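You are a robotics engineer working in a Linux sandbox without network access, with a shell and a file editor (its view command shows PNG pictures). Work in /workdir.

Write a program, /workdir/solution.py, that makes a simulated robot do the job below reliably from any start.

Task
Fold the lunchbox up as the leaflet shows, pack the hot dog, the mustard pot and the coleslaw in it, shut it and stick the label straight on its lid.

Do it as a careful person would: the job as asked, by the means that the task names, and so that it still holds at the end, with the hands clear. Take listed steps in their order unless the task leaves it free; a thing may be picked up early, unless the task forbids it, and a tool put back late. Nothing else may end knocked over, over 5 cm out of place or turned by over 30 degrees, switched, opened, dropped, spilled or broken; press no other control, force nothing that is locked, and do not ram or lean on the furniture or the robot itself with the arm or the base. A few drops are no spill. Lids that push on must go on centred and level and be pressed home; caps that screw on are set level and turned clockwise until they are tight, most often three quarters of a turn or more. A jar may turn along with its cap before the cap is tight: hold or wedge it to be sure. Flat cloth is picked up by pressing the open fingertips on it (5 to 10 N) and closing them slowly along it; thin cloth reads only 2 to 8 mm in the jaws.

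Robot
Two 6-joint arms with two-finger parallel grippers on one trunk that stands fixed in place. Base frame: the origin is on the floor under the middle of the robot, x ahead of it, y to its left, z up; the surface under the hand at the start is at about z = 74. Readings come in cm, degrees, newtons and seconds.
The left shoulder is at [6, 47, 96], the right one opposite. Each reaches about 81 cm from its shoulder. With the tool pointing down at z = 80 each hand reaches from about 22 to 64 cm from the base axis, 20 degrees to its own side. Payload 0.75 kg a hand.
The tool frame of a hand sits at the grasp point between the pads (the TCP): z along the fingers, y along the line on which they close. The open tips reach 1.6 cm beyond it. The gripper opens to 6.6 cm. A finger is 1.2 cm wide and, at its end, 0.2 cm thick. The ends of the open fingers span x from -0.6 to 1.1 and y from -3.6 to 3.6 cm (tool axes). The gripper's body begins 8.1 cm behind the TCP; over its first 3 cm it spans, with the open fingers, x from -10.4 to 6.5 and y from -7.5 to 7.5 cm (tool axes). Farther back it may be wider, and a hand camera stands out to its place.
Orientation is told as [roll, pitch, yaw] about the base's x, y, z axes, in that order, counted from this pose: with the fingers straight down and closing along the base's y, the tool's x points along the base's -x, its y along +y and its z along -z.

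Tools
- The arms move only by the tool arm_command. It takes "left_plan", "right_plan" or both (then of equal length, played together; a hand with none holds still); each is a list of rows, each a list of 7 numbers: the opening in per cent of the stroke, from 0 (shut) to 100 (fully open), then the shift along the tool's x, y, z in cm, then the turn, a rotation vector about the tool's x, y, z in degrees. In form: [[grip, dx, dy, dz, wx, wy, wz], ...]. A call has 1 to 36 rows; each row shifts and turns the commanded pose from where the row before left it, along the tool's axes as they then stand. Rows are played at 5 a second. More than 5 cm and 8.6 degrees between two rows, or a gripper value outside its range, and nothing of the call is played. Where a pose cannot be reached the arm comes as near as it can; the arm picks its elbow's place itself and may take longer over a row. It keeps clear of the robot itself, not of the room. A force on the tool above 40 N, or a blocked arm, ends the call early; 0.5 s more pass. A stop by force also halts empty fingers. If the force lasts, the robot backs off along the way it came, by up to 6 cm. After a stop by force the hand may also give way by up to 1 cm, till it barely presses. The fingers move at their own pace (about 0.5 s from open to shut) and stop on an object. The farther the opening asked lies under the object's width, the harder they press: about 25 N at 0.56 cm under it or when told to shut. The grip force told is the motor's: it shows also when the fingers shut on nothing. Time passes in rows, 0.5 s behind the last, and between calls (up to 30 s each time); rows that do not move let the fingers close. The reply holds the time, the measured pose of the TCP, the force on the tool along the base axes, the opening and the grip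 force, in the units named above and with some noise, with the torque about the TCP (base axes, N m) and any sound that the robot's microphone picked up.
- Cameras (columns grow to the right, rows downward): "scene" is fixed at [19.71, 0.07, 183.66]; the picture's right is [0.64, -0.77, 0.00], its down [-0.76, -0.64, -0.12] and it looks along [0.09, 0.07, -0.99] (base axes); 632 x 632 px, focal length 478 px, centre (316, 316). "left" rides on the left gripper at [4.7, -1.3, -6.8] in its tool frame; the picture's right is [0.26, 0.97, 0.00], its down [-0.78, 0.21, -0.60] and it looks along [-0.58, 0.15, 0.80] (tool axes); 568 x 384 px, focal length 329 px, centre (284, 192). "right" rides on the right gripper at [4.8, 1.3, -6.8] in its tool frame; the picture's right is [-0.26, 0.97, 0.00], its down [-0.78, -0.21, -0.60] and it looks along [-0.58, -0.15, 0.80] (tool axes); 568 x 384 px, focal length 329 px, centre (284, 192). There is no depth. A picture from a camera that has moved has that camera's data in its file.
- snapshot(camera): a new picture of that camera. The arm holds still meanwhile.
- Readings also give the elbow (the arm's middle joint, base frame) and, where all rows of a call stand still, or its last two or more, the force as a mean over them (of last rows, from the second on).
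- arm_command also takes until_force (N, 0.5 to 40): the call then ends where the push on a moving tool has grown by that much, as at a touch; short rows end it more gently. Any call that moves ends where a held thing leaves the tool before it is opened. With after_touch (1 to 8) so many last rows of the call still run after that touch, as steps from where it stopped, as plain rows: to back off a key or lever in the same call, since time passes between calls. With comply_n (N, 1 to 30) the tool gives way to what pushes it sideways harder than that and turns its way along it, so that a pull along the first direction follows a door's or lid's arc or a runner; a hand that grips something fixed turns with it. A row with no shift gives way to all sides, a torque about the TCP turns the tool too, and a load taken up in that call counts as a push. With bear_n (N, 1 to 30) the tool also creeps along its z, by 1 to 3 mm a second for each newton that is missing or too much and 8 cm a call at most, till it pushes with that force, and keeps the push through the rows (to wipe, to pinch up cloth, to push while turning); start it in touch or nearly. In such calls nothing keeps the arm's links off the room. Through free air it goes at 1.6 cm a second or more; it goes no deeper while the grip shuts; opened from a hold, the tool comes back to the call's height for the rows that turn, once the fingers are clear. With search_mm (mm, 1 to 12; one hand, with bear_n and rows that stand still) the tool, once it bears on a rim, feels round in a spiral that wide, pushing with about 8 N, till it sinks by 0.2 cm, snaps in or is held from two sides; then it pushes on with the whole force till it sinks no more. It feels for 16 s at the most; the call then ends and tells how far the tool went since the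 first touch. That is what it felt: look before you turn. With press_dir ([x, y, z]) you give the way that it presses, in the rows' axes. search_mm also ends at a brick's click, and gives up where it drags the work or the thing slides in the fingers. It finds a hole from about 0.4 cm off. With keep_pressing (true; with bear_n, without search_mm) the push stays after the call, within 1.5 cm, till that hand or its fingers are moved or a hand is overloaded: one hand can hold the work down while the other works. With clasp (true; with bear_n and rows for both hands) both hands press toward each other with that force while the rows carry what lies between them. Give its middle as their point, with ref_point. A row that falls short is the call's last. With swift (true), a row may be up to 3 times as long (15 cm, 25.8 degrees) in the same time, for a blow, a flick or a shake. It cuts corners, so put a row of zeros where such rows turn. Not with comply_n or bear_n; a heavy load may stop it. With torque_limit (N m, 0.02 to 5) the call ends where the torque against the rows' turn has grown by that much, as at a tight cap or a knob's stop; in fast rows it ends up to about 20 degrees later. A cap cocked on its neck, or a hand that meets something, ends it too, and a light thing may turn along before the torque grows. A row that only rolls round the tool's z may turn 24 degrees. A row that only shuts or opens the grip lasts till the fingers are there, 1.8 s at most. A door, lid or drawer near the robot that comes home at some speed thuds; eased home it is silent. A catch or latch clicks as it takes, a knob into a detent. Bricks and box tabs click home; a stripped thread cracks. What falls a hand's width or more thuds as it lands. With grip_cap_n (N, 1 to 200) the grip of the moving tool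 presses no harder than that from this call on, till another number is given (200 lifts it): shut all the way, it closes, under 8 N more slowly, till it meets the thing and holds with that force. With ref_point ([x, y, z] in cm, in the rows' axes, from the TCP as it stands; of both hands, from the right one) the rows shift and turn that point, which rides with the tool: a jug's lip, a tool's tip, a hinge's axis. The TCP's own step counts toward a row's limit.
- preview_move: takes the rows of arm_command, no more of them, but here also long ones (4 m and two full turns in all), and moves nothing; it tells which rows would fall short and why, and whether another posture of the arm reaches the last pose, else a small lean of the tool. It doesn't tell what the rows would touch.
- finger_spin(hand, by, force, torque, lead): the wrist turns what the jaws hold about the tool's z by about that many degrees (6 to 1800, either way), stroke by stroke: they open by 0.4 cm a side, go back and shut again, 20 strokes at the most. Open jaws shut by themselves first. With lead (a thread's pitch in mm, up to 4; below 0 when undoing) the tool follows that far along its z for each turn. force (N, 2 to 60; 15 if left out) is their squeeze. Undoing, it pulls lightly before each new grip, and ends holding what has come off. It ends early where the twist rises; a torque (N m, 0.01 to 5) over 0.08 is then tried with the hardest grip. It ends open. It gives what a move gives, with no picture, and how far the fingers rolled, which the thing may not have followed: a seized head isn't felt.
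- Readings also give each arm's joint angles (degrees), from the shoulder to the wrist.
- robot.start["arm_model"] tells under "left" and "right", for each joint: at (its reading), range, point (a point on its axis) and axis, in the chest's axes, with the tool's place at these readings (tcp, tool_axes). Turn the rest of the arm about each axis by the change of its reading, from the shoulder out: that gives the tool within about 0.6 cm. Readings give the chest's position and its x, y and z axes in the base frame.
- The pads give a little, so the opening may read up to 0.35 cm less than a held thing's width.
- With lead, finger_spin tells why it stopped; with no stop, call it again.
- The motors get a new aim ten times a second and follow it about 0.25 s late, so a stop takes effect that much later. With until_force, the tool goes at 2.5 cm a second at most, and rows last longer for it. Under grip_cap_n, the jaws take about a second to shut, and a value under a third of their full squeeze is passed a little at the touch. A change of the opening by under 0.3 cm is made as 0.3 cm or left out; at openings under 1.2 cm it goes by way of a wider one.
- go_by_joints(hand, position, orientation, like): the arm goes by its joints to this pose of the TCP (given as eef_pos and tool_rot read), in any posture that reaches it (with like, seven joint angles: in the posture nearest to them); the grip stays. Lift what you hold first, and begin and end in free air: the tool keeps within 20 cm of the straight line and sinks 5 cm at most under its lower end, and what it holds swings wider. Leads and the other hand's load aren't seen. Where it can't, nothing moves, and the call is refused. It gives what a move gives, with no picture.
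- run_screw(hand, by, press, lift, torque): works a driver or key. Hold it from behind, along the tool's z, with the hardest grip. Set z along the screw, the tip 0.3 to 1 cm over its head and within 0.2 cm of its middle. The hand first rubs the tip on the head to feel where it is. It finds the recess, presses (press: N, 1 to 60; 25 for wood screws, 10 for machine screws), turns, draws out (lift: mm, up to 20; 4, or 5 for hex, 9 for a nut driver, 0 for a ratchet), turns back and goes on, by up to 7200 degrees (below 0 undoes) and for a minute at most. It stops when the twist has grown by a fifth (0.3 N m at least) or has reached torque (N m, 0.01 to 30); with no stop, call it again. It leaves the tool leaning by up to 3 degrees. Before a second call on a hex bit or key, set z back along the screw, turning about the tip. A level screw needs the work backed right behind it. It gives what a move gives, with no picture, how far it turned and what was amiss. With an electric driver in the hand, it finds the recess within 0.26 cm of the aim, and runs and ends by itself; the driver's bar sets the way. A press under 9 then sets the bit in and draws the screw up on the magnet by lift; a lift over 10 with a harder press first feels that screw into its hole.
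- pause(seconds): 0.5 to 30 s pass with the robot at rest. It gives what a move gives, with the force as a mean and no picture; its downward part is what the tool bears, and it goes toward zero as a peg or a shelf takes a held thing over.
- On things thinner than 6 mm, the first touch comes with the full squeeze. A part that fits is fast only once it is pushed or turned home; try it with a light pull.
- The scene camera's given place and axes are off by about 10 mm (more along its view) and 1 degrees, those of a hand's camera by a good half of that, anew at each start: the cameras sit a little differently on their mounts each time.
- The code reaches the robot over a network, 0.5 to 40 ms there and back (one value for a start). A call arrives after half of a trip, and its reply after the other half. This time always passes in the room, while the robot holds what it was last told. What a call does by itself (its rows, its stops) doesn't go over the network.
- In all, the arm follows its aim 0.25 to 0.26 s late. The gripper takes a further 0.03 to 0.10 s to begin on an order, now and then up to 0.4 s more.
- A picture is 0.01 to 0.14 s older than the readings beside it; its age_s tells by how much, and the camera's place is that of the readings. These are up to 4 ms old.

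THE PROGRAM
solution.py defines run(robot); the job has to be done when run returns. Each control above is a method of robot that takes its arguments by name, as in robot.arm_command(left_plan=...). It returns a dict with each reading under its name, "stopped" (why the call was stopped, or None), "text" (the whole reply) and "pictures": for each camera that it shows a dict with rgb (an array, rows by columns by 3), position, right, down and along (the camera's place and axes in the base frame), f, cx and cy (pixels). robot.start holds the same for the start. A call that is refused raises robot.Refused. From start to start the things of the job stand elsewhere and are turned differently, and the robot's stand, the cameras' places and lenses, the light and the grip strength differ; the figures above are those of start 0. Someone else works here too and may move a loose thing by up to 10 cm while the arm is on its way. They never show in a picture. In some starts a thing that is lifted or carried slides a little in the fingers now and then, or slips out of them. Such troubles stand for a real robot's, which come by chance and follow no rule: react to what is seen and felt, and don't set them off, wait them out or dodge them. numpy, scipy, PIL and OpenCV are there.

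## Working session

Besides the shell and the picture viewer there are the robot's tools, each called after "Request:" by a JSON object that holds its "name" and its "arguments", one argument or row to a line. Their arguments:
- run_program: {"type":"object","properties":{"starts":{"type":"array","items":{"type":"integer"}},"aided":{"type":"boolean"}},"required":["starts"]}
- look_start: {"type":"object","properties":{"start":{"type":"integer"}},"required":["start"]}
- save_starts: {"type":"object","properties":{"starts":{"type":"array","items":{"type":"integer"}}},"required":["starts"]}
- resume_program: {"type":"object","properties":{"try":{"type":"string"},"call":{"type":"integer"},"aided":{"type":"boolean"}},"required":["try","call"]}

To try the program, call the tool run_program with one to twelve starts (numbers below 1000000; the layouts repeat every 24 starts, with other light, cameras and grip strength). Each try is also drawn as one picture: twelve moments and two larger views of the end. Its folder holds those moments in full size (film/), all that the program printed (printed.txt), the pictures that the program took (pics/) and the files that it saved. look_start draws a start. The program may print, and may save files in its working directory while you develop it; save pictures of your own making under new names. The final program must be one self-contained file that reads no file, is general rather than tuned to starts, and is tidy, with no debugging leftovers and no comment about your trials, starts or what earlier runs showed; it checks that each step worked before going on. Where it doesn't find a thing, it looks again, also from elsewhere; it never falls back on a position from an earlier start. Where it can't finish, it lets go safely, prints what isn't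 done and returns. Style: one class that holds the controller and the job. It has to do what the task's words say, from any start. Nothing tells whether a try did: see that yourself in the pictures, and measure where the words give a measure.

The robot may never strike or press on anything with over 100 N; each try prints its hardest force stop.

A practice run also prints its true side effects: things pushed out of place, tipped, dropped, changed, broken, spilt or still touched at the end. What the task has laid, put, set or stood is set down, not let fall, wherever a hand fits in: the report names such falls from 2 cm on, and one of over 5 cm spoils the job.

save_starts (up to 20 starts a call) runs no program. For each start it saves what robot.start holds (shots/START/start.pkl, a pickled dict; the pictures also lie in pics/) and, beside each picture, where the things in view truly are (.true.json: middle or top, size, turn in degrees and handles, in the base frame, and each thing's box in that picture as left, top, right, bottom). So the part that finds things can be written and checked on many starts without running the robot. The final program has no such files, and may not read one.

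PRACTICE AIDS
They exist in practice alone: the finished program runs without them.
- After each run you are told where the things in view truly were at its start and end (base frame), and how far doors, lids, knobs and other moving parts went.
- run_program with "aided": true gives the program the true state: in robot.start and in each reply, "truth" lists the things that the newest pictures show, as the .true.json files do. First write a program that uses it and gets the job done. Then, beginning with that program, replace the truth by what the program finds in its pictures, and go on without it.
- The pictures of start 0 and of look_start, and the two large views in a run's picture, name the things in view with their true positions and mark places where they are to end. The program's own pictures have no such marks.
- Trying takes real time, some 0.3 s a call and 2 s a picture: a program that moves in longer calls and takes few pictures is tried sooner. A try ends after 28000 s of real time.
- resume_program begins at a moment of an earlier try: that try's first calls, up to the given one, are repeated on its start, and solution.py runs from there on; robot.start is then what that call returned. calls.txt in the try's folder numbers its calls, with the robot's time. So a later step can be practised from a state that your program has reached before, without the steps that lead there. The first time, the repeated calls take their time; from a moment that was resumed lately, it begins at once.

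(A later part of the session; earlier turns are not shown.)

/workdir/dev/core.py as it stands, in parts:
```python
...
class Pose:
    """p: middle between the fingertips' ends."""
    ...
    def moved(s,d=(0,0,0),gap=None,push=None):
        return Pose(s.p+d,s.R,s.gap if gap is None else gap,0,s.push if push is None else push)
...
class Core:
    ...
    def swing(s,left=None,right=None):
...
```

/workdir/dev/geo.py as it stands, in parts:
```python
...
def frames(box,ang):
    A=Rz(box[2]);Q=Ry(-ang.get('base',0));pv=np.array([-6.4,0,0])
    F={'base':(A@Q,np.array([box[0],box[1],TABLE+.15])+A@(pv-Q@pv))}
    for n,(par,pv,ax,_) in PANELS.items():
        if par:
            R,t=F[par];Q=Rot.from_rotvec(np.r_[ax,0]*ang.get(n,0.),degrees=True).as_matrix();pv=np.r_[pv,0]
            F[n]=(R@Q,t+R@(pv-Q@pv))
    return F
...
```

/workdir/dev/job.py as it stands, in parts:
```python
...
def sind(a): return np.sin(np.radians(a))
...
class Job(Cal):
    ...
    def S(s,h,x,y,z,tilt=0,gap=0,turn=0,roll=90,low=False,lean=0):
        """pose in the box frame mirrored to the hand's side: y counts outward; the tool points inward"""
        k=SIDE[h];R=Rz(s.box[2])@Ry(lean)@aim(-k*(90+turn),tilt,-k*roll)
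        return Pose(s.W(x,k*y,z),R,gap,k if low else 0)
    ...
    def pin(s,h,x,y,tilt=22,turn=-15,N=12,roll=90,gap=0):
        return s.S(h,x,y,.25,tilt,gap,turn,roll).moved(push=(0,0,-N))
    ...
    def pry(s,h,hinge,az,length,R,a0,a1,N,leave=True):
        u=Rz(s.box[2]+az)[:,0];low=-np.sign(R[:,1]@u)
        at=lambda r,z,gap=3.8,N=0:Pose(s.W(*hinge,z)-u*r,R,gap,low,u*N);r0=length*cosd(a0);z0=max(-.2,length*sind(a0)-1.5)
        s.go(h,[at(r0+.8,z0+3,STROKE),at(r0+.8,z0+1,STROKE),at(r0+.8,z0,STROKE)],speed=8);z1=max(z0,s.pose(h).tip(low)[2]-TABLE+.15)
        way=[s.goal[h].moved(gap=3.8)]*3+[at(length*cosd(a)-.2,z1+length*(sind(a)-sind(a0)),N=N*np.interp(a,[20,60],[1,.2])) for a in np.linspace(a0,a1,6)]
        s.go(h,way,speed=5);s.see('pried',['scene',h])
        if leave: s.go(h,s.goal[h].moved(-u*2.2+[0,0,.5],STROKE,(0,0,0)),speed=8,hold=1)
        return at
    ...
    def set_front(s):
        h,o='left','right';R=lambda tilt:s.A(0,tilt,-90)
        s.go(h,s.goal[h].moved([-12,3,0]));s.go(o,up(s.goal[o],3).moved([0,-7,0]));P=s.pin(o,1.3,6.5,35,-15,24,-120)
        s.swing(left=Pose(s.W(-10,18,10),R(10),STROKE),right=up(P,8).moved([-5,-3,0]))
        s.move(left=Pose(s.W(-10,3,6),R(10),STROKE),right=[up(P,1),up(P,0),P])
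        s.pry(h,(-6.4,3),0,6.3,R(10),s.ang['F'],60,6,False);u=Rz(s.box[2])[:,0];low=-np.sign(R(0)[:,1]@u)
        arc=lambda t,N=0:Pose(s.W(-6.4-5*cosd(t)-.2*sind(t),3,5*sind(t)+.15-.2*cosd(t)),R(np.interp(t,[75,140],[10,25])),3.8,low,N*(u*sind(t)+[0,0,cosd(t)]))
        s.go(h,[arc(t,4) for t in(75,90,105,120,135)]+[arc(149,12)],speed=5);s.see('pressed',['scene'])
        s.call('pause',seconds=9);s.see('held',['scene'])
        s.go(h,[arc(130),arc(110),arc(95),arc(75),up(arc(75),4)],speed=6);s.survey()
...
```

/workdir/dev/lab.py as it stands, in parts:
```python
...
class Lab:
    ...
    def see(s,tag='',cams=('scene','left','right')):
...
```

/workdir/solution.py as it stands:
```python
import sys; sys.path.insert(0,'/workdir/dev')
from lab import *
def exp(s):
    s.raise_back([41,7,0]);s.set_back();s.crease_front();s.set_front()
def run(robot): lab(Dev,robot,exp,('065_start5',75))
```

```bash
cd /workdir && sed -n 60,179p dev/job_old.py && echo ------- && cat dev/geo.py dev/dry.py dev/opt.py
```

```text
        return sorted(o,key=lambda t:np.linalg.norm(t.c-b.c))[:8]
    def clear_food(s,ymin=41):
        for n in sorted(FOOD,key=lambda n:(n!='hot dog',-s.food[n].c[1])):
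            if s.food[n].rim()[:,1].min()>ymin: continue
            P,Q,to=s.carry_plan(n,s.spots(n,ymin));up=[0,0,5]
            s.swing(left=P.moved([0,0,8]));s.move(left=P,speed=6)
            s.move(left=P.moved(gap=0),hold=6,grip_cap_n=5)
            s.move(left=[P.moved(up,0),Q.moved(up,0),Q.moved([0,0,1],0),Q.moved([0,0,-.1],0)],speed=8)
            s.move(left=Q,hold=2);s.move(left=Q.moved([0,0,8]),grip_cap_n=200);s.food[n]=to
    def drag(s,to,y=12,x=0,tilt=10):
        b0=s.box.copy();to=np.array(to,float);at=lambda z:{h:s.S(h,x,y,z,tilt,turn=-25+SIDE[h]*s.box[2],roll=60) for h in HANDS}
        s.swing(**at(10));s.move(**at(1.5));s.move(**at(0),speed=4)
        n=int(max(np.linalg.norm((to-b0)[:2]),abs(to-b0)[2]/5))+1;ways={h:[] for h in HANDS}
        for t in np.linspace(0,1,n+1)[1:]:
            s.box=b0+(to-b0)*t
            for h,P in at(0).items(): ways[h].append(P)
        s.move(**ways,speed=5,hold=1);s.move(**at(4))
    def pin(s,h,x,y,tilt=22,turn=-15,N=12,roll=90,gap=0):
        return s.S(h,x,y,.25,tilt,gap,turn,roll).moved(push=(0,0,-N))
    def slip(s,h): return s.pose(h).p-s.goal[h].p
    def pry(s,h,hinge,az,length,angles,R=None,leave=True):
        """hinge: point in the box frame; az: direction from the edge to the hinge"""
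        R=s.A(az,7,-SIDE[h]*90) if R is None else R;u=Rz(s.box[2]+az)[:,0];low=-np.sign(R[:,1]@u)
        at=lambda r,z,gap=3.8:Pose(s.W(*hinge,z)-u*r,R,gap,low);start=angles[0];r0=length*cosd(start)
        s.go(h,[at(r0+.8,2,STROKE),at(r0+.8,-.2,STROKE)],speed=6);z0=s.pose(h).tip(low)[2]-TABLE
        s.go(h,s.goal[h].moved(gap=3.8));bite=.6;e=[]
        rise=lambda a:z0+.15+length*(sind(a)-sind(start))
        for a0,a1 in zip([start]+angles,angles):
            s.go(h,[at(length*cosd(a)-bite,rise(a)) for a in np.linspace(a0,a1,3)[1:]],speed=3.5);e.append(-s.slip(h)@u)
            if e[-1]<.1 and 0<a1<45: break
            bite+=np.interp(a1,[20,60],[1.0,0])-e[-1]
        print('PRY z0 %.2f bite %.2f'%(z0,bite),np.array(e))
        if leave: s.go(h,[at(length*cosd(a1)+.8,rise(a1),STROKE),at(length+1,rise(a1),STROKE)],speed=6)
        return at
    def wing(s,t,b,d=1.3,gap=0,low=0,base=0):
        R,p=frames(s.box,{'B':t,'lW':b,'base':base})['lW'];return Pose(R@[20+.21*d,9.2+d,-.25*low]+p,R@aim(-102,90,90),gap,-low)
    def ear(s,h,w,b,t=78):
        sg=1 if w=='B' else -1;R,p=frames([0,0,0],{w:t,'l'+w+'E':b})['l'+w+'E'];q=R@[sg*9.6,14.4,-.5]+p
        return s.S(h,q[0],q[1],q[2]-TABLE,52,turn=-10)
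    def ears(s,h):
        for w in'BF':
            P=s.ear(h,w,-20,68);out=P.moved(s.W(0,4*SIDE[h])-s.W(0,0))
            if w=='B': s.swing(**{h:out.moved(s.W(-8,3*SIDE[h],6)-s.W(0,0))})
            s.go(h,[out,P]);s.go(h,[s.ear(h,w,b,np.interp(b,[30,140],[86,72])) for b in range(0,151,15)],speed=6,hold=10);s.see(w+'E',['scene'])
            s.go(h,[s.ear(h,w,b) for b in(120,90,60)]+[s.S(h,0,18.5,4,52,turn=-10)],speed=10)
def up(P,z,gap=None): return P.moved([0,0,z],gap,(0,0,0))
def _upright(s,h):
    def wall(t,y): return s.S(h,-(6.4+5*cosd(t)+.4),y,5*sind(t),52,turn=-10)
    s.go(h,[wall(45,17),wall(45,8.3)]);s.go(h,[wall(70,8.3),wall(100,8.3)],speed=5,hold=3);s.see('F',['scene']);s.shots.pop()
    s.go(h,[wall(60,8.3),wall(60,20)])
    w=lambda t,d=1.6:s.wing(t,0,d,STROKE,1)
    s.swing(**{h:w(58,9)});s.go(h,[w(58)]);s.go(h,[w(75),w(95)],speed=8,hold=3);s.see('B',['scene']);s.shots.pop()
    s.go(h,[w(70),w(70,9)])
Job.upright=_upright
def _side(s,h,X=-1):
    R=s.S(h,0,0,0,7,roll=-90).R
    s.swing(**{h:s.S(h,X,24,6,7,6.6,roll=-90)})
    s.pry(h,(X,16.8*SIDE[h]),-90*SIDE[h],6.6,[0,1,7,15,26,42],R);T=s.see('p1',['scene',h]);s.shots.pop(-2);T=s.T
    a=int(T[f'lunchbox {h} wall top']['now']+T[f'lunchbox {h} inner wall']['now']+2*T[f'lunchbox {h} outer wall']['now'])
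    assert getattr(s,'dry',0) or a>6
    s.pry(h,(X,16.8*SIDE[h]),-90*SIDE[h],6.6,[min(a+4,25),30,45,60],R,False);s.see('60',[h])
    def roll(O,T,r=4.6,gap=3.8,tilt=7,finger=1,off=.2):
        y=10.32+6.7*cosd(O)+r*cosd(O+T)+off*sind(O+T);z=.15+6.7*sind(O)+r*sind(O+T)-off*cosd(O+T)
        P=s.S(h,X,y,z,tilt,roll=-90);return Pose(P.p,P.R,gap,-SIDE[h]*finger)
    s.go(h,[roll(0,75,4.2),roll(0,85,3.6,2),roll(0,87,3.4,0,3,off=0)],speed=4,hold=2)
    assert getattr(s,'dry',0) or s.pose(h).gap>.1
    s.go(h,[roll(t,90-t,3.4,0,0,off=0) for t in range(10,91,10)],speed=6);s.see('O90',[h]);s.shots.pop()
    s.go(h,[roll(90,5,3.6,1.5,4)]+[roll(90,t,4,3.8) for t in range(20,91,10)],speed=6);s.see('T90',[h])
Job.side=_side
def _tuck(s,h,X=-1):
    def at(y,z,gap,tilt=0,finger=-1):
        P=s.S(h,X,y,z,tilt,roll=-90);return Pose(P.p,P.R,gap,-SIDE[h]*finger)
    def arc(f,r=4.2,out=10.9):
        y=np.interp(f,[30,90],[10.1,9.6])-r*cosd(f)-.2*sind(f);z=np.interp(f,[30,90],[7.1,6.5])-r*sind(f)+.2*cosd(f)
        return at(y,z,out-y-.2,0)
    s.go(h,[at(6.6,7.1,0,0,1),at(6.4,7.0,0,-5),at(6.5,7.1,6.6,-7),at(6.5,5.4,6.6,0)],speed=4);s.see('swap',[h])
    s.go(h,[arc(30,out=11.2)],speed=4);s.see('30',[h])
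    s.go(h,[arc(f) for f in(40,50)],speed=4);s.see('50',[h])
    s.go(h,[arc(f) for f in(60,70,75)],speed=4);s.see('75',[h])
    s.go(h,[arc(f) for f in(85,90)],speed=4);s.see('90',[h])
    s.go(h,[at(10,2.3,.6,0,0)],speed=4,hold=2);s.see('squeeze',[h]);s.shots.pop()
    s.go(h,[at(10,2.3,3,0,0),at(10,12,3,0,0)],speed=6);s.see('free',['scene',h])
Job.tuck=_tuck
def _clamp(s,h,y=8,tilt=23,N=10):
    P=s.S(h,-6.4,y,.45,tilt,roll=0,lean=1.5)
    s.swing(**{h:P.moved(s.W(-1,0,9.5)-s.W(0,0),4.5)});s.go(h,[P.moved(s.W(-1,0,1)-s.W(0,0),4.5),up(P,.4,2)],speed=8);s.go(h,[up(P,.4,0)],hold=2);s.go(h,P.moved(push=(0,0,-N)),speed=3)
Job.clamp=_clamp
def _tuck(s,h,X=-1):
    def at(y,z,gap,tilt=0,finger=-1):
        P=s.S(h,X,y,z,tilt,roll=-90);return Pose(P.p,P.R,gap,-SIDE[h]*finger)
    def arc(f,r=4.2,out=10.5,tilt=0):
        y=np.interp(f,[30,90],[10.1,9.6])-r*cosd(f)-.2*sind(f);z=np.interp(f,[30,90],[7.1,6.5])-r*sind(f)+.2*cosd(f)
        return at(y,z,out-y-.2,tilt)
    s.go(h,[at(6.6,7.8,0,0,1),at(6.5,7.8,0,-5),at(6.6,7.8,6.6,-3),at(6.5,7.6,6.6,16)],speed=4)
    s.go(h,[at(6.4,7.4,4.1,16)],speed=4,hold=1);s.see('O90',[h])
    for W in([arc(10,tilt=8),arc(25)],[arc(35),arc(45)],[arc(55),arc(65)],[arc(75),arc(85),arc(90)]):
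        s.go(h,W,speed=4);s.see('',[h]);assert s.slip(h)[2]<1.6
    s.go(h,[at(10,2.3,.6,0,0)],speed=4,hold=2);s.see('squeeze',[h]);s.shots.pop()
    s.go(h,[at(10,2.3,3,0,0),at(10,12,3,0,0)],speed=6);s.see('free',['scene',h])
Job.tuck=_tuck
def _tuck(s,h,X=-1):
    def at(y,z,gap,tilt=0,finger=-1):
        P=s.S(h,X,y,z,tilt,roll=-90);return Pose(P.p,P.R,gap,-SIDE[h]*finger)
    def arc(f,r=4.2,out=10.6,tilt=0):
        y=np.interp(f,[30,90],[10.1,9.6])-r*cosd(f)-.2*sind(f);z=np.interp(f,[30,90],[7.1,6.5])-r*sind(f)+.2*cosd(f)
        return at(y,z,(out-y-.2)/cosd(tilt),tilt)
    s.go(h,[at(6.6,7.8,0,0,1),at(6.5,7.8,0,-5),at(6.6,7.8,6.6,-3),at(6.5,7.6,6.6,22)],speed=4)
    s.go(h,[at(6.3,7.2,4.5,22)],speed=4,hold=1);s.see('O90',[h])
    for W in([arc(10,tilt=16),arc(25,tilt=6)],[arc(35,tilt=4),arc(45,tilt=3)],[arc(55),arc(65)],[arc(75),arc(85),arc(90)]):
        s.go(h,W,speed=4);s.see('',[h]);assert s.slip(h)[2]<1.6
    s.go(h,[at(10,2.3,.6,0,0)],speed=4,hold=2);s.see('squeeze',[h]);s.shots.pop()
    s.go(h,[at(10,2.3,3,0,0),at(10,12,3,0,0)],speed=6);s.see('free',['scene',h])
Job.tuck=_tuck
def _rwing(s,t,b,d=1.3,gap=0,low=0,az=85,roll=-90):
    R,p=frames(s.box,{'B':t,'rW':b})['rW'];return Pose(R@[20+.21*d,-9.2-d,-.25*low]+p,R@aim(az,90,roll),gap,low*-np.sign(roll))
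Job.rwing=_rwing
def _hold_ear(s,h,w,z=1.5,N=20):
    at=lambda z,g,N=0:s.S(h,2.2 if w=='B' else -1.2,9.9,z,0,g,roll=-90,lean=-22).moved(push=(0,0,-N))
    s.go(h,[up(s.goal[h],.3,3),at(z,3)],speed=4);s.go(h,at(z,0),hold=2);s.go(h,[at(.3,0,5),at(.3,0,N)],speed=1.5)
Job.hold_ear=_hold_ear
-------
from core import *
from scipy.spatial import ConvexHull
import itertools
def cub(x,y,z): return np.array(list(itertools.product(x,y,z)),float)
def hand_parts(h,gap):
    """convex parts in tool frame (TCP origin)"""
    o={}
    f=np.vstack([cub((-.1,.9),(0,.2),(1.6,)),cub((-1.9,2.4),(.3,2.7),(-4.3,)),cub((-2.8,2.6),(0,4.0),(-7.3,)),cub((-2.8,2.0),(0,4.2),(-8.5,))])
    for k in(1,-1): o['f%+d'%k]=(f+[0,gap/2,0])*[1,k,1]
    o['rail']=cub((-3.2,2.6),(-7.5,7.5),(-8.3,-11.5))
    o['motor']=cub((-3.2,3.2),(-4,4),(-11.5,-15.5))
    o['wrist']=cub((-2.5,2.5),(-2.5,2.5),(-15.5,-22))
    o['d405']=cub((-2.1,2.1),(-2.1,2.1),(-1.5,1.3))@Ry(25).T+[-8.0,0,-11.0]
    o['neck']=cub((-6.5,-3),(-1.3,1.3),(-11.5,-13.5))
    o['cam']=cub((4.2,6.5),(-1.1-1.4*SIDE[h],1.1-1.4*SIDE[h]),(-6.5,-9.5))
    return o
def hand_world(h,P):
    t=P.p-P.R@TIP
    return {k:v@P.R.T+t for k,v in hand_parts(h,max(P.gap,0)).items()}
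def edges(V):
    H=ConvexHull(V);E={}
    for s,e in zip(H.simplices,H.equations):
        for a,b in itertools.combinations(sorted(s),2): E.setdefault((a,b),[]).append(e[:3])
    return [k for k,v in E.items() if v[0]@v[1]<.999]

from scipy.optimize import nnls
def hull_dist(A,B):
    D=(A[:,None]-B[None]).reshape(-1,3)
    w,_=nnls(np.vstack([D.T,np.full(len(D),100.)]),[0,0,0,100.],maxiter=2000);return np.linalg.norm(w@D)
def mir(P): return [(x,-y) for x,y in P][::-1]
def sym(P): return P+mir(P)
PANELS={'base':(None,None,None,sym([(6.4,10.32),(-6.4,10.32)])),
 'F':('base',(-6.4,0),(0,1),sym([(-6.4,10),(-12.7,10)])),
 'B':('base',(6.4,0),(0,-1),sym([(12.7,10),(6.4,10)])),
 'Lid':('B',(12.7,0),(0,-1),sym([(25.2,9.2),(12.7,9.2)])),
 'T':('Lid',(25.2,0),(0,-1),sym([(30.9,6.5),(30.25,8.05),(28.7,8.7),(25.2,8.7)]))}
for k,sg in(('l',1),('r',-1)):
    m=(lambda P:P) if sg>0 else mir
    PANELS[k+'FE']=('F',(0,10*sg),(sg,0),m([(-6.7,10),(-6.9,15.9),(-11,15.9),(-12.3,13.4),(-12.5,10)]))
    PANELS[k+'BE']=('B',(0,10*sg),(sg,0),m([(12.5,10),(12.3,13.4),(11,15.9),(6.9,15.9),(6.7,10)]))
    PANELS[k+'O']=('base',(0,10.32*sg),(sg,0),m([(6.5,10.32),(6.5,16.62),(-6.5,16.62),(-6.5,10.32)]))
    PANELS[k+'T']=(k+'O',(0,16.62*sg),(sg,0),m([(6.2,16.62),(6.2,17.32),(-6.2,17.32),(-6.2,16.62)]))
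    PANELS[k+'I']=(k+'T',(0,17.32*sg),(sg,0),m([(6.15,17.32),(5.85,23.4),(-5.85,23.4),(-6.15,17.32)]))
    PANELS[k+'W']=('Lid',(0,9.2*sg),(sg,0),m([(24.5,9.2),(22.7,14.55),(18.6,14.55),(16.27,13.35),(13.96,11.34),(13,9.2)]))
def frames(box,ang):
    A=Rz(box[2]);Q=Ry(-ang.get('base',0));pv=np.array([-6.4,0,0])
    F={'base':(A@Q,np.array([box[0],box[1],TABLE+.15])+A@(pv-Q@pv))}
    for n,(par,pv,ax,_) in PANELS.items():
        if par:
            R,t=F[par];Q=Rot.from_rotvec(np.r_[ax,0]*ang.get(n,0.),degrees=True).as_matrix();pv=np.r_[pv,0]
            F[n]=(R@Q,t+R@(pv-Q@pv))
    return F
def box_world(box,ang):
    return {n:np.array([[x,y,z] for z in(-.13,.13) for x,y in PANELS[n][3]])@R.T+t for n,(R,t) in frames(box,ang).items()}
def room(T):
    o={'plate':cub((-20,18),(-66,66),(81,83.5)),'leaflet':np.vstack([cub((63,75),(-16,28),(74,)),cub((74,75),(-16,28),(100,))])}
    for n in('hot dog','mustard pot','coleslaw','label'):
        if n in T:
            t=T[n];o[n]=cub(*[(-a/2-.01,a/2+.01) for a in t['size']])@Rz(t['yaw']).T+t['centre']
    t=T['label'];o['feeder']=cub((-6,6),(-3.3,8.5),(-7.5,0))@Rz(t['yaw']).T+t['centre']
    return o
def nearest(A,B,lim=3):
    o=[]
    for a,U in A.items():
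        for b,V in B.items():
            if np.all(U.min(0)-V.max(0)<lim) and np.all(V.min(0)-U.max(0)<lim):
                d=hull_dist(U,V)
                if d<lim:o.append((round(float(d),1),a,b))
    return sorted(o)
def render(groups,az,el,c,size=44,n=440):
    import cv2
    V=Rz(az)@Ry(el);f=V[:,0];r=-V[:,1];d=-V[:,2];im=np.full((n,n,3),235,np.uint8);Z=np.full((n,n),1e9);yy,xx=np.mgrid[:n,:n]
    for G,col in groups:
        for name,P in G.items():
            Q=(P-c)@np.c_[r,d,f];Q[:,:2]=Q[:,:2]*n/size+n/2;H=ConvexHull(P)
            for sx,e in zip(H.simplices,H.equations):
                if e[:3]@f>-1e-3: continue
                m=cv2.fillConvexPoly(np.zeros((n,n),np.uint8),np.round(Q[sx,:2]).astype(np.int32),1)>0
                k=np.linalg.lstsq(np.c_[Q[sx,:2],np.ones(3)],Q[sx,2],rcond=None)[0];z=np.clip(k[0]*xx+k[1]*yy+k[2],Q[sx,2].min(),Q[sx,2].max());m&=z<Z
                Z[m]=z[m];im[m]=np.array(col)*(.65+.35*e[:3]@unit([-.5,.3,.8]))
    im[(abs(np.gradient(np.minimum(Z,99))[0])>.6)|(abs(np.gradient(np.minimum(Z,99))[1])>.6)]=40
    return im
"""kinematic dry run of solution.py: python3 dry.py START"""
import sys,os,importlib.util
sys.path.insert(0,'/workdir/dev')
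from lab import *
import lab as L
class Fake:
    class Refused(Exception): pass
    def __init__(s,n):
        s.start=start(n);s.start['truth']=list(truth(n).values());s.job=None;s.t=0
    def rep(s):
        j=s.job;r=dict(s.start);r['text']='';r['clock']=round(s.t,1)
        for h in HANDS:
            a=j.want[h];p,R=fk(h,a);q=a*[-1,1,1,-1,1,-1] if h=='left' else a
            r[h+'_eef_pos']=p;r[h+'_tool_rot']=torpy(R);r[h+'_joint angles']=np.insert(q,2,0);r[h+'_finger_gap']=j.goal[h].gap
        return r
    def arm_command(s,**kw):
        for h in HANDS:
            for row in kw.get(h+'_plan',[]):
                assert np.linalg.norm(row[1:4])<=5 and np.linalg.norm(row[4:])<=8.6,(h,row)
        s.t+=.5+.2*len(kw.get('left_plan') or kw['right_plan']);return s.rep()
    def go_by_joints(s,**kw): return s.rep()
    def pause(s,**kw): return s.rep()
    def snapshot(s,camera): return {'pictures':{camera:s.start['pictures'][camera]},'truth':s.start['truth'],'text':'','stopped':None}
old=Lab.setup
def setup(s,resume=None): s.robot.job=s;old(s,resume);s.dry=True
Lab.setup=setup

os.makedirs('/tmp/dry',exist_ok=True);os.chdir('/tmp/dry')
sp=importlib.util.spec_from_file_location('sol','/workdir/solution.py');m=importlib.util.module_from_spec(sp);sp.loader.exec_module(m)
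f=Fake(int(sys.argv[1]));m.run(f)
o=open('out.txt').read();print('\n'.join(l for l in o.split('\n') if 'CLEAR' in l));print(o[o.index('File "'):] if 'File "' in o else f'dry ok, {f.t:.0f} s, '+o.split('\n')[-2])
from lab import *
class Off(Job):
    def __init__(s,box): s.box=np.array(box,float);s.off={h:np.zeros(6) for h in HANDS}
_EQ={n:ConvexHull(np.array(p[3])).equations for n,p in PANELS.items()}
def panel_gap(s,h,P,ang,skip=(),body=0):
    """distance from hand skin (beyond `body` cm behind the tips) to each panel"""
    Q=skin(h,P)[SKIN[h][0][:,2]<=-body];o={}
    for n,(R,t) in frames(s.box,ang).items():
        if n in skip: continue
        q=(Q-t)@R;d=np.maximum((q[:,:2]@_EQ[n][:,:2].T+_EQ[n][:,2]).max(1),0);o[n]=np.hypot(d,q[:,2]).min()-.15
    B=skin(h,P)[SKIN[h][0][:,2]<=-5];o['table']=B[:,2].min()-TABLE;o['plate']=PLATE.distance(B)
    return o
def search(s,h,cases,tilts,turns,rolls,body=5,top=6,skip=()):
    out=[]
    for o in itertools.product(tilts,turns,rolls):
        w=(9,'')
        for (x,y,z,gap),ang in cases:
            P=s.S(h,x,y,z,o[0],gap,o[1],o[2])
            try: s.solve(h,P)
            except Unreachable: w=(-1,'reach');break
            w=min(w,min((round(float(v),1),k) for k,v in panel_gap(s,h,P,ang,skip,body).items()))
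            if w[0]<.3: break
        out.append((w,o))
    for w,o in sorted(out,reverse=True)[:top]: print(w,o,end='; ')
    print()
```

```bash
cd /workdir && cat dev/kin.py dev/cal.py dev/vis.py dev/util.py
```

```text
import numpy as np
from scipy.spatial.transform import Rotation as Rot
SH={'left':np.array([6.,47,96]),'right':np.array([6.,-47,96])}
L1,L2,L3,OFF=30.59,30.0,19.97,11.24
LIM=np.array([[-175,175],[-104,70],[2,178],[-175,175],[-105,126],[-175,175]],float)
R0=np.diag([-1.,1,-1])
def rpy(r,p,y): return Rot.from_euler('xyz',[r,p,y],degrees=True).as_matrix()@R0
def torpy(R): return Rot.from_matrix(R@R0).as_euler('xyz',degrees=True)
def Rx(a):
    c,s=np.cos(np.radians(a)),np.sin(np.radians(a));return np.array([[1,0,0],[0,c,-s],[0,s,c]])
def Ry(a):
    c,s=np.cos(np.radians(a)),np.sin(np.radians(a));return np.array([[c,0,s],[0,1,0],[-s,0,c]])
def Rz(a):
    c,s=np.cos(np.radians(a)),np.sin(np.radians(a));return np.array([[c,-s,0],[s,c,0],[0,0,1]])
def aim(az,tilt,roll=0):
    """tool points to azimuth az, tilt from straight down; roll about tool z"""
    return Rz(az)@Ry(180-tilt)@Rz(roll)
def fk(h,a,pts=False):
    A=Rz(a[0]); e=SH[h]+A@Ry(a[1]+OFF)[:,2]*L1
    B=A@Ry(a[1]+a[2]); w=e+B[:,2]*L2
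    R=B@Rz(a[3])@Ry(a[4])@Rz(a[5]); p=w+R[:,2]*L3
    return (p,R,e,w) if pts else (p,R)
def ik(h,p,R,flip=False):
    w=np.asarray(p)-R[:,2]*L3-SH[h]; a1=np.degrees(np.arctan2(w[1],w[0])); r=np.hypot(w[0],w[1]); d=np.hypot(r,w[2])
    if d>L1+L2: return None
    a2=np.degrees(np.arctan2(r,w[2])-np.arccos((L1**2+d*d-L2**2)/(2*L1*d)))-OFF
    a3=180-np.degrees(np.arccos((L1**2+L2**2-d*d)/(2*L1*L2)))+OFF
    M=(Rz(a1)@Ry(a2+a3)).T@R
    a5=np.degrees(np.arccos(np.clip(M[2,2],-1,1))); a4=np.degrees(np.arctan2(M[1,2],M[0,2])); a6=np.degrees(np.arctan2(M[2,1],-M[2,0]))
    if flip: a4=(a4+360)%360-180;a5=-a5;a6=(a6+360)%360-180
    return np.array([a1,a2,a3,a4,a5,a6])
def ok(h,p,R,m=3,dmax=59):
    if np.linalg.norm(np.asarray(p)-R[:,2]*L3-SH[h])>dmax: return False
    a=ik(h,p,R); return bool(np.all(a>LIM[:,0]+m) and np.all(a<LIM[:,1]-m))
def qa(h,q):
    q=np.array(q)[[0,1,3,4,5,6]]
    return q*np.array([-1,1,1,-1,1,-1]) if h=='left' else q
def jac(h,a):
    A=Rz(a[0]); e=SH[h]+A@Ry(a[1]+OFF)[:,2]*L1
    B=A@Ry(a[1]+a[2]); w=e+B[:,2]*L2
    Cc=B@Rz(a[3]); D=Cc@Ry(a[4]); p=w+D[:,2]*L3
    ax=[np.array([0,0,1.]),A[:,1],A[:,1],B[:,2],Cc[:,1],D[:,2]]; pt=[SH[h],SH[h],e,w,w,w]
    return np.array([np.r_[np.cross(x,p-o),x] for x,o in zip(ax,pt)]).T
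def grav(h,a):
    p,R,e,w=fk(h,a,True);J=jac(h,a);ax=J[3:].T;pt=[SH[h],SH[h],e,w,w,w]
    ms=[(1,0.8,SH[h]*.3+e*.7),(2,.75,e*.4+w*.6),(5,.9,w+R[:,2]*7-R[:,0]*1.2)]
    return np.array([sum(m*.0981*np.cross(c-pt[j],[0,0,-1])@ax[j] for k,m,c in ms if k>=j) for j in range(6)])
from vis import *
CAMPOS={h:np.array([4.75,-1.27*SIDE[h],-6.81]) for h in HANDS}
class Cal(Core):
    def __init__(s,robot):
        super().__init__(robot)
        s.mount={h:np.zeros(7) for h in HANDS};s.scene=None
    def look(s,name):
        v=View(s.call('snapshot',camera=name)['pictures'][name],name)
        if name in HANDS:
            v.a=s.joints(name);p,R=fk(name,v.a);v.mt=R.T@(v.t0-p);v.mR=R.T@v.R0
        s.place(v);return v
    def camera(s,v,off,mount):
        p,R=fk(v.name,v.a+off);return p+R@(v.mt+mount[:3]),R@rv(mount[3:6])@v.mR,v.f0*(1+mount[6]/100)
    def place(s,v):
        if v.name in HANDS: v.t,v.R,v.f=s.camera(v,s.off[v.name],s.mount[v.name])
        elif s.scene: v.t,v.R=s.scene
    def viewpoint(s,h,target,az,tilt,roll,height,gap=STROKE):
        """mirror-symmetric angles, given for the right hand"""
        sg=-SIDE[h];R=aim(az*sg,tilt,roll*sg);d=R@unit([-.45,.11*SIDE[h],.89]);c=R@(CAMPOS[h]-TIP)
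        p=np.asarray(target)-d*(target[2]-TABLE-height-c[2])/d[2]-c
        p[0]=np.clip(p[0],24,52);home=np.array([34,24*SIDE[h],p[2]])
        for t in np.linspace(0,1,21):
            P=Pose(p+(home-p)*t,R,gap)
            try:
                if s.solve(h,P)[2]>40: return P
            except Unreachable: pass
        raise Unreachable('view')
    def park(s,h): return Pose([30,44*SIDE[h],98],aim(-25*SIDE[h],10),STROKE)
    def calibrate(s):
        v=View(s.robot.start['pictures']['scene'],'scene')
        _,s.box=match_blank(card_map(v),(32,8),32,range(-60,61,4))
        s.sync('left',s.park('left'))
        views=[]
        for h in('right','left'):
            for k,(az,tilt,roll,height) in enumerate([(60,5,0,24),(50,30,-85,17),(100,15,-25,13),(75,-8,20,13),(100,30,95,17),(45,15,60,22)]):
                P=s.viewpoint(h,s.W(9,3*SIDE[h]),az,tilt,roll,height)
                if k==0 and h=='right': s.sync(h,P)
                else: s.swing(**{h:P})
                v=s.look(h);good=trace_blank(v,s.box,10 if k==0 else 6);print(h,k,good,len(v.match[0]),v.apparent)
                if good:
                    views.append(v)
                    if len(views)==1: s.box=v.apparent
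            s.swing(**{h:s.park(h)})
        s.fit_arms(views)
        v=s.look('scene')
        if trace_blank(v,s.box,10):
            A=Rz(s.box[2]-v.apparent[2]);t,R=v.traced;s.scene=(A@(t-[*v.apparent[:2],0])+[*s.box[:2],0],A@R)
        return views
    def fit_arms(s,views):
        sig=np.r_[np.tile([.7,.5,.6,2.5,1.5,2.5,.5,.5,.5,.5,.5,.3,.4],2)];X=[blank_points(s.box,v.t)[0][v.match[0]] for v in views];b0=s.box.copy()
        def f(x):
            o=[x[:26]/sig];A=Rz(x[28]);c=np.r_[b0[:2],0]
            for v,P in zip(views,X):
                y=x[:13] if v.name=='left' else x[13:26]
                o.append(((v.project((P-c)@A.T+c+[x[26],x[27],0],*s.camera(v,y[:6],y[6:]))-v.match[1])*v.match[2]).sum(1)*.4)
            return np.concatenate(o)
        r=least_squares(f,np.zeros(29));x=r.x
        s.box=b0+x[26:];s.off={'left':x[:6],'right':x[13:19]};s.mount={'left':x[6:13],'right':x[19:26]}
        for v in views: s.place(v)
        print('CAL rms',np.std(r.fun[26:])/.4,s.box,x[:13],x[13:26])
import cv2
from geo import *
from scipy.optimize import least_squares
from scipy.ndimage import map_coordinates, minimum_filter1d
OUTLINE=[[(30.9,0),(30.9,6.5),(30.6,7.63),(29.82,8.42),(28.7,8.7),(25.3,8.7)],[(24.5,9.3),(22.7,14.55),(18.6,14.55),(17.4,14.0),(16.27,13.35),(15.07,12.39),(13.96,11.34),(13.4,10.35)],
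 [(12.5,10.4),(12.3,13.4),(11.0,15.9),(6.9,15.9)],[(6.15,17.3),(5.85,23.4),(4.6,23.4)],[(2.2,23.4),(-2.2,23.4)],[(-4.6,23.4),(-5.85,23.4),(-6.15,17.3)],
 [(-6.9,15.9),(-11,15.9),(-12.3,13.4),(-12.5,10.2)],[(-12.7,9.9),(-12.7,1.3)]]
def outline_samples():
    P=[];N=[]
    for line in OUTLINE:
        for a,b in zip(np.array(line),np.array(line[1:])):
            t=unit(b-a);k=max(1,int(np.linalg.norm(b-a)/.5))
            for u in (np.arange(k)+.5)/k:
                for sg in(1,-1): P.append((a+(b-a)*u)*[1,sg]);N.append([t[1],-t[0]*sg])
    return np.array(P),np.array(N)
OP,ON=outline_samples()
def rv(v): return Rot.from_rotvec(v,degrees=True).as_matrix()
class View:
    def __init__(s,pic,name):
        s.name=name;s.rgb=np.asarray(pic['rgb']);s.f=s.f0=pic['f'];s.c=np.array([pic['cx'],pic['cy']])-.5
        s.t=s.t0=np.array(pic['position'],float);s.R=s.R0=Rot.from_matrix(np.stack([pic['right'],pic['down'],pic['along']],1)).as_matrix()
        f=cv2.GaussianBlur(s.rgb.astype(np.float32),(0,0),.7);t=f.sum(2)+10
        s.soft=f;s.warm=(f[...,0]-f[...,2])/t;s.light=t/3
    def project(s,X,t=None,R=None,f=None):
        d=(X-(s.t if t is None else t))@(s.R if R is None else R);return d[...,:2]/np.maximum(d[...,2:],.5)*(f or s.f)+s.c
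    def ground(s,u,z):
        u=np.asarray(u,float);d=np.concatenate([(u-s.c)/s.f,np.ones(u.shape[:-1]+(1,))],-1)@s.R.T
        return s.t+d*(z-s.t[2])/d[...,2:]
    def sample(s,img,u,fill=0):
        u=np.clip(u,-9,9999).astype(np.float32);return cv2.remap(img,u[...,0],u[...,1],cv2.INTER_LINEAR,borderValue=fill)
GX,GY=np.arange(-15,95,.5),np.arange(-65,85,.5)
def plan_grid(z): return np.stack([*np.meshgrid(GX,GY,indexing='ij'),np.full((len(GX),len(GY)),z)],-1)
def card_map(v):
    """+1 where the table plane shows card, -1 where bare table, 0 unknown"""
    G=plan_grid(TABLE+.2);u=v.project(G);w=v.sample(v.warm,u);l=v.sample(v.light,u)
    zone=(G[...,0]>19)&(G[...,0]<62)&(G[...,1]<48)&(G[...,1]>-45)&(l>90)
    if zone.sum()<200: return None
    top=np.percentile(l[zone],97);white=np.median(w[zone&(l>=.93*top)]);v.white=white
    card=(w>white+.065)&(l>.45*top);bare=(w<white+.045)&(l>.65*top)
    return (card.astype(np.float32)-bare)*(G[...,0]<72)*(G[...,0]>8)
_stamps={}
def stamp(yaw):
    if yaw not in _stamps:
        m=np.zeros((145,145),np.uint8)
        for p in PANELS.values(): cv2.fillPoly(m,[np.round((np.array(p[3])@Rz(yaw)[:2,:2].T*2+72)[:,::-1]*8).astype(np.int32)],1,shift=3)
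        k=cv2.getStructuringElement(cv2.MORPH_ELLIPSE,(11,11))
        _stamps[yaw]=2.*m-cv2.dilate(m,k)-.7*cv2.erode(m,k)
    return _stamps[yaw].astype(np.float32)
def match_blank(M,near=None,reach=6,yaws=None):
    best=(-1e9,None)
    for yaw in yaws:
        S=cv2.filter2D(M,-1,stamp(yaw),borderType=cv2.BORDER_CONSTANT)
        if near is not None: S[np.hypot(GX[:,None]-near[0],GY[None]-near[1])>reach]=-1e9
        i,j=np.unravel_index(S.argmax(),S.shape)
        if S[i,j]>best[0]: best=(S[i,j],np.array([GX[i],GY[j],yaw],float))
    return best
def blank_points(pose,t):
    A=Rz(pose[2])[:2,:2];P=OP@A.T+pose[:2];N=ON@A.T
    z=np.where(((t[:2]-P)*N).sum(1)>0,TABLE,TABLE+.3)
    return np.c_[P,z],np.c_[N,z*0]
def blank_edges(v,t,R,pose,rng):
    X,N=blank_points(pose,t);u=v.project(X,t,R);T=v.project(X+.1*np.c_[-N[:,1],N[:,0],N[:,2]],t,R)-u;n=np.c_[T[:,1],-T[:,0]];n/=np.linalg.norm(n,axis=1)[:,None]+1e-9
    n*=np.sign((n*(v.project(X+.1*N,t,R)-u)).sum(1))[:,None]
    ss=np.arange(-rng-5,rng+5.1,.5);q=u[:,None]+n[:,None]*ss[:,None]
    Cc=v.sample(v.warm,q);B=v.sample(v.light,q)
    g=(Cc[:,:-8]-Cc[:,8:])[:,6:-6];g2=(Cc[:,:-4]-Cc[:,4:])[:,8:-8]
    okk=(minimum_filter1d(B,21,axis=1)[:,10:-10]>50)&(B[:,20:]>B[:,:-20]*.85)&(B[:,:-20]>80)
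    sc=(g+g2)*okk;k=np.clip(sc.argmax(1),1,sc.shape[1]-2);i=np.arange(len(k))
    good=(g[i,k]>.045)&okk[i,k-1]&okk[i,k+1]&((X-t)@R[:,2]>3)
    a0,a1,a2=sc[i,k-1],sc[i,k],sc[i,k+1];d=ss[10:-10][k]+.5*np.clip(.5*(a0-a2)/np.minimum(a0-2*a1+a2,-1e-6),-1,1)
    return np.where(good)[0],(u+n*d[:,None])[good],n[good]
def trace_blank(v,guess,reach=6,turn=9):
    """Finds the blank's outline in one view; stores matches and the apparent pose."""
    M=card_map(v)
    if M is None: return False
    y0=3*round(guess[2]/3);_,pose=match_blank(M,guess,reach,range(y0-turn,y0+turn+1,3));x=np.zeros(6)
    px=v.f/np.linalg.norm(v.t-[*pose[:2],TABLE]);mid=np.r_[pose[:2],TABLE]
    cam=lambda x:(mid+rv(x[3:])@(v.t-mid)+x[:3],rv(x[3:])@v.R)
    for rng,fs in((round(1.8*px),.4*px),(round(px),.2*px),(5,1),(3,.5)):
        i,m,n=blank_edges(v,*cam(x),pose,rng)
        if len(i)<30: return False
        X=blank_points(pose,v.t)[0][i]
        r=least_squares(lambda x:np.r_[((v.project(X,*cam(x))-m)*n).sum(1),x[:3]*fs*.2,x[3:]*fs*.15],x,loss='cauchy',f_scale=fs);x=r.x
    k=abs(r.fun[:-6])<1;v.match=(i[k],m[k],n[k]);v.apparent=pose;v.traced=cam(x)
    return k.sum()>=50 and k.mean()>.65
import json,pickle,glob,cv2
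import numpy as np
from PIL import Image
np.set_printoptions(precision=2,suppress=True,linewidth=200)
def loadpic(path):
    path=path[:-4] if path.endswith('.png') else path
    d=json.load(open(path+'.json')); d={k:(np.array(v) if isinstance(v,list) else v) for k,v in d.items()}
    d['rgb']=np.array(Image.open(path+'.png').convert('RGB')); return d
def truth(s):
    T={}
    for f in glob.glob(f'/workdir/shots/{s}/pics/*.true.json'):
        for t in json.load(open(f))['things']: T[t['name']]=t
    return T
def start(s): return pickle.load(open(f'/workdir/shots/{s}/start.pkl','rb'))
def proj(p,X):
    d=np.asarray(X,float)-p['position']; z=d@p['along']
    return np.stack([p['cx']+p['f']*(d@p['right'])/z,p['cy']+p['f']*(d@p['down'])/z],-1)
def save(name,img): Image.fromarray(np.clip(img,0,255).astype(np.uint8)).save('/workdir/v/'+name+'.png')
def grid(imgs,cols):
    h=max(i.shape[0] for i in imgs);w=max(i.shape[1] for i in imgs)
    M=np.zeros((h*((len(imgs)+cols-1)//cols),w*cols,3),np.uint8)
    for k,i in enumerate(imgs): M[(k//cols)*h:(k//cols)*h+i.shape[0],(k%cols)*w:(k%cols)*w+i.shape[1]]=i
    return M
def boxpose(T):
    """x,y,yaw(deg) of the blank from truth"""
    M={'lunchbox':(0,0),'lunchbox back wall':(9.55,0),'lunchbox front wall':(-9.55,0),'lunchbox lid':(18.96,0)}
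    for n,s in(('left',1),('right',-1)):
        M[f'lunchbox {n} outer wall']=(0,13.5*s);M[f'lunchbox {n} wall top']=(0,16.98*s);M[f'lunchbox {n} inner wall']=(0,20.42*s)
        M[f'lunchbox {n} back ear']=(9.42,12.86*s);M[f'lunchbox {n} front ear']=(-9.42,12.86*s);M[f'lunchbox {n} lid wing']=(19.07,11.56*s)
    a=np.array([complex(*M[n]) for n in M if n in T]);b=np.array([complex(*T[n]['centre'][:2]) for n in M if n in T])
    r=np.sum((b-b.mean())*np.conj(a-a.mean()));r/=abs(r);c=b.mean()-r*a.mean()
    return np.array([c.real,c.imag,np.degrees(np.angle(r))])
def rectify(p,pose,xr=(34,-16),yr=(27,-27),res=.05,z=74.25,gridstep=0):
    xs=np.arange(xr[0],xr[1],-res);ys=np.arange(yr[0],yr[1],-res)
    X,Y=np.meshgrid(xs,ys,indexing='ij');c,s=np.cos(np.radians(pose[2])),np.sin(np.radians(pose[2]))
    uv=proj(p,np.stack([pose[0]+c*X-s*Y,pose[1]+s*X+c*Y,X*0+z],-1)).astype(np.float32)-.5
    im=cv2.remap(p['rgb'],uv[...,0],uv[...,1],cv2.INTER_CUBIC)
    if gridstep:
        for x in range(-100,100,gridstep):
            for y in range(-100,100,gridstep): cv2.circle(im,(round((yr[0]-y)/res),round((xr[0]-x)/res)),2 if x%10==0 and y%10==0 else 1,(0,0,255),-1)
    return im
```

View /workdir/start0/pics/000_scene.png

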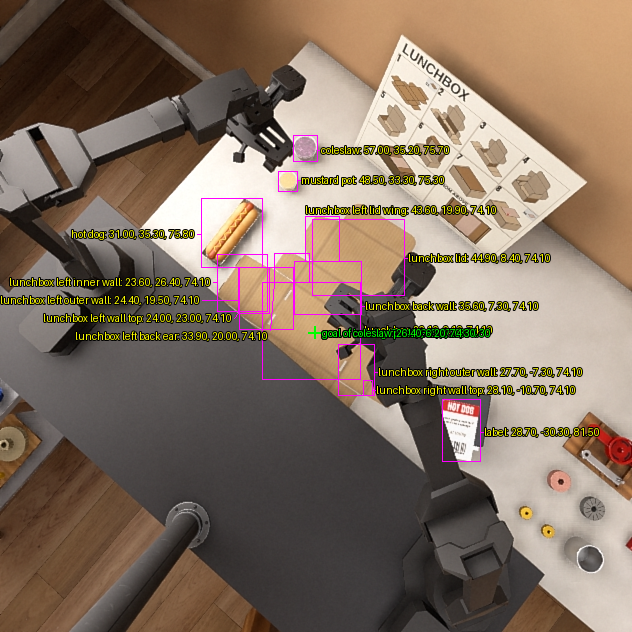

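```bash
cd /workdir && python3 - <<'E'
import re
t=open('dev/job.py').read()
t=t.replace("P=s.pin(o,1.3,6.5,35,-15,24,-120)","P=s.pin(o,2,11.3,42,-10,26);y=-5")
t=t.replace("s.swing(left=Pose(s.W(-10,18,10),R(10),STROKE),right=up(P,8).moved([-5,-3,0]))","s.swing(left=Pose(s.W(-10,18,10),R(10),STROKE),right=up(P,8).moved([-5,-6,0]))")
t=t.replace("Pose(s.W(-10,3,6),R(10),STROKE)","Pose(s.W(-10,y,6),R(10),STROKE)").replace("s.pry(h,(-6.4,3),0","s.pry(h,(-6.4,y),0").replace(".2*sind(t),3,5*sind(t)",".2*sind(t),y,5*sind(t)")
t=t.replace("def up(P,z,gap=None)",'''    def ear(s,h,w,b,t=78):
        sg=1 if w=='B' else -1;R,p=frames([0,0,0],{w:t,'l'+w+'E':b})['l'+w+'E'];q=R@[sg*9.6,14.4,-.5]+p
        return s.S(h,q[0],q[1],q[2]-TABLE,52,turn=-10)
    def ears(s,h):
        for w in'BF':
            P=s.ear(h,w,-20,68);out=P.moved(s.W(0,4*SIDE[h])-s.W(0,0))
            if w=='B': s.swing(**{h:out.moved(s.W(-8,3*SIDE[h],6)-s.W(0,0))})
            s.go(h,[out,P]);s.go(h,[s.ear(h,w,b,np.interp(b,[30,140],[86,72])) for b in range(0,151,15)],speed=6,hold=10);s.see(w+'E',['scene'])
            s.go(h,[s.ear(h,w,b) for b in(120,90,60)]+[s.S(h,0,18.5,4,52,turn=-10)],speed=10)
def up(P,z,gap=None)''')
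open('dev/job.py','w').write(t)
E
python3 dev/dry.py 5
```

```text
  CLEAR[87] left/rail/table=0.6
  CLEAR[91] right/rail/feeder=0.5
dry ok, 78 s, calls 121
```

Request:
{"name": "resume_program", "arguments": {
  "try": "065_start5",
  "call": 75,
  "aided": true
}}

```text
start 5: the program ran to its end; ended at 219 s after 46 calls; force stops 0; side effects: lunch box right side is still touched; picture: runs/066_start5/film.png
truly, at the start (base frame, cm): lunchbox middle [28.4, 3.4, 74.1], turned -85.0 degrees; hot dog middle [28.0, 33.9, 75.8], turned -180.0 degrees; lunchbox inside top [28.8, 3.4, 74.3], turned -85.0 degrees; mustard pot middle [44.0, 47.1, 75.3], turned 131.0 degrees; coleslaw middle [42.8, 35.3, 75.7], turned 57.0 degrees; label middle [31.0, -33.8, 81.5], turned -111.0 degrees; lunchbox right outer wall middle [29.6, -10.1, 74.1], turned to 0.0 degrees (shut 90.0, open 0.0); lunchbox front wall middle [18.9, 2.6, 74.1], turned to 0.0 degrees (shut 90.0, open 0.0); lunchbox back wall middle [37.9, 4.2, 74.1], turned to -0.0 degrees (shut 90.0, open 0.0); lunchbox right wall top middle [29.9, -13.5, 74.1], turned to 0.0 degrees (shut 90.0, open 0.0); lunchbox right front ear middle [20.1, -10.2, 74.1], turned to -0.0 degrees (shut 90.0, open 0.0); lunchbox right back ear middle [38.9, -8.6, 74.1], turned to 0.0 degrees (shut 90.0, open 0.0); lunchbox left inner wall middle [26.6, 23.7, 74.1], turned to 0.0 degrees (shut 90.0, open 0.0); lunchbox right inner wall middle [30.2, -16.9, 74.1], turned to 0.0 degrees (shut 90.0, open 0.0); lunchbox left back ear middle [36.7, 17.0, 74.1], turned to 0.0 degrees (shut 90.0, open 0.0); lunchbox left wall top middle [26.9, 20.3, 74.1], turned to 0.0 degrees (shut 90.0, open 0.0)
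truly, at the end (base frame, cm): lunchbox middle [38.4, 6.9, 74.2], turned -107.0 degrees; hot dog middle [30.2, 44.8, 75.8], turned -180.0 degrees; lunchbox inside top [38.8, 6.8, 74.3], turned -107.0 degrees; mustard pot middle [44.0, 47.1, 75.3], turned 131.0 degrees; coleslaw middle [52.2, 44.5, 75.7], turned 58.0 degrees; label middle [31.0, -33.8, 81.5], turned -111.0 degrees; lunchbox right outer wall middle [34.3, -5.9, 74.1], turned to 0.1 degrees (shut 90.0, open 0.0); lunchbox right wall top middle [33.3, -9.3, 74.1], turned to 0.4 degrees (shut 90.0, open 0.0); lunchbox right back ear middle [41.5, -7.5, 77.1], turned to -8.8 degrees (shut 90.0, open 0.0); lunchbox right inner wall middle [32.3, -12.5, 74.2], turned to 0.0 degrees (shut 90.0, open 0.0); lunchbox front wall middle [32.2, 8.9, 77.3], turned to 88.9 degrees (shut 90.0, open 0.0); lunchbox right front ear middle [27.6, -3.0, 77.2], turned to -17.2 degrees (shut 90.0, open 0.0); lunchbox right lid wing middle [43.6, -6.7, 86.6], turned to -19.0 degrees (shut 90.0, open 0.0); lunchbox back wall middle [44.9, 4.9, 77.3], turned to 81.6 degrees (shut 90.0, open 0.0); lunchbox lid middle [46.2, 4.4, 86.6], turned to -0.1 degrees (shut 90.0, open 0.0); lunchbox left front ear middle [35.2, 21.3, 77.2], turned to -17.2 degrees (shut 90.0, open 0.0)
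truly, parts that move: lunchbox right outer wall turns from 90 (shut) to 0 (open) degrees: 0 at the start, -0.1 to 4.5 on the way, 0.1 at the end; lunchbox front wall turns from 90 (shut) to 0 (open) degrees: 0 at the start, 0 to 150.8 on the way, 88.9 at the end; lunchbox back wall turns from 90 (shut) to 0 (open) degrees: -0 at the start, -0.1 to 145.1 on the way, 81.6 at the end; lunchbox right wall top turns from 90 (shut) to 0 (open) degrees: 0 at the start, 0 to 0.4 on the way, 0.4 at the end; lunchbox right front ear turns from 90 (shut) to 0 (open) degrees: -0 at the start, -37.8 to 0.7 on the way, -17.2 at the end; lunchbox right back ear turns from 90 (shut) to 0 (open) degrees: 0 at the start, -20.7 to 0.1 on the way, -8.8 at the end; lunchbox left inner wall turns from 90 (shut) to 0 (open) degrees: 0 at the start, 0 to 0 on the way, -0 at the end; lunchbox right inner wall turns from 90 (shut) to 0 (open) degrees: 0 at the start, 0 to 0 on the way, 0 at the end
```

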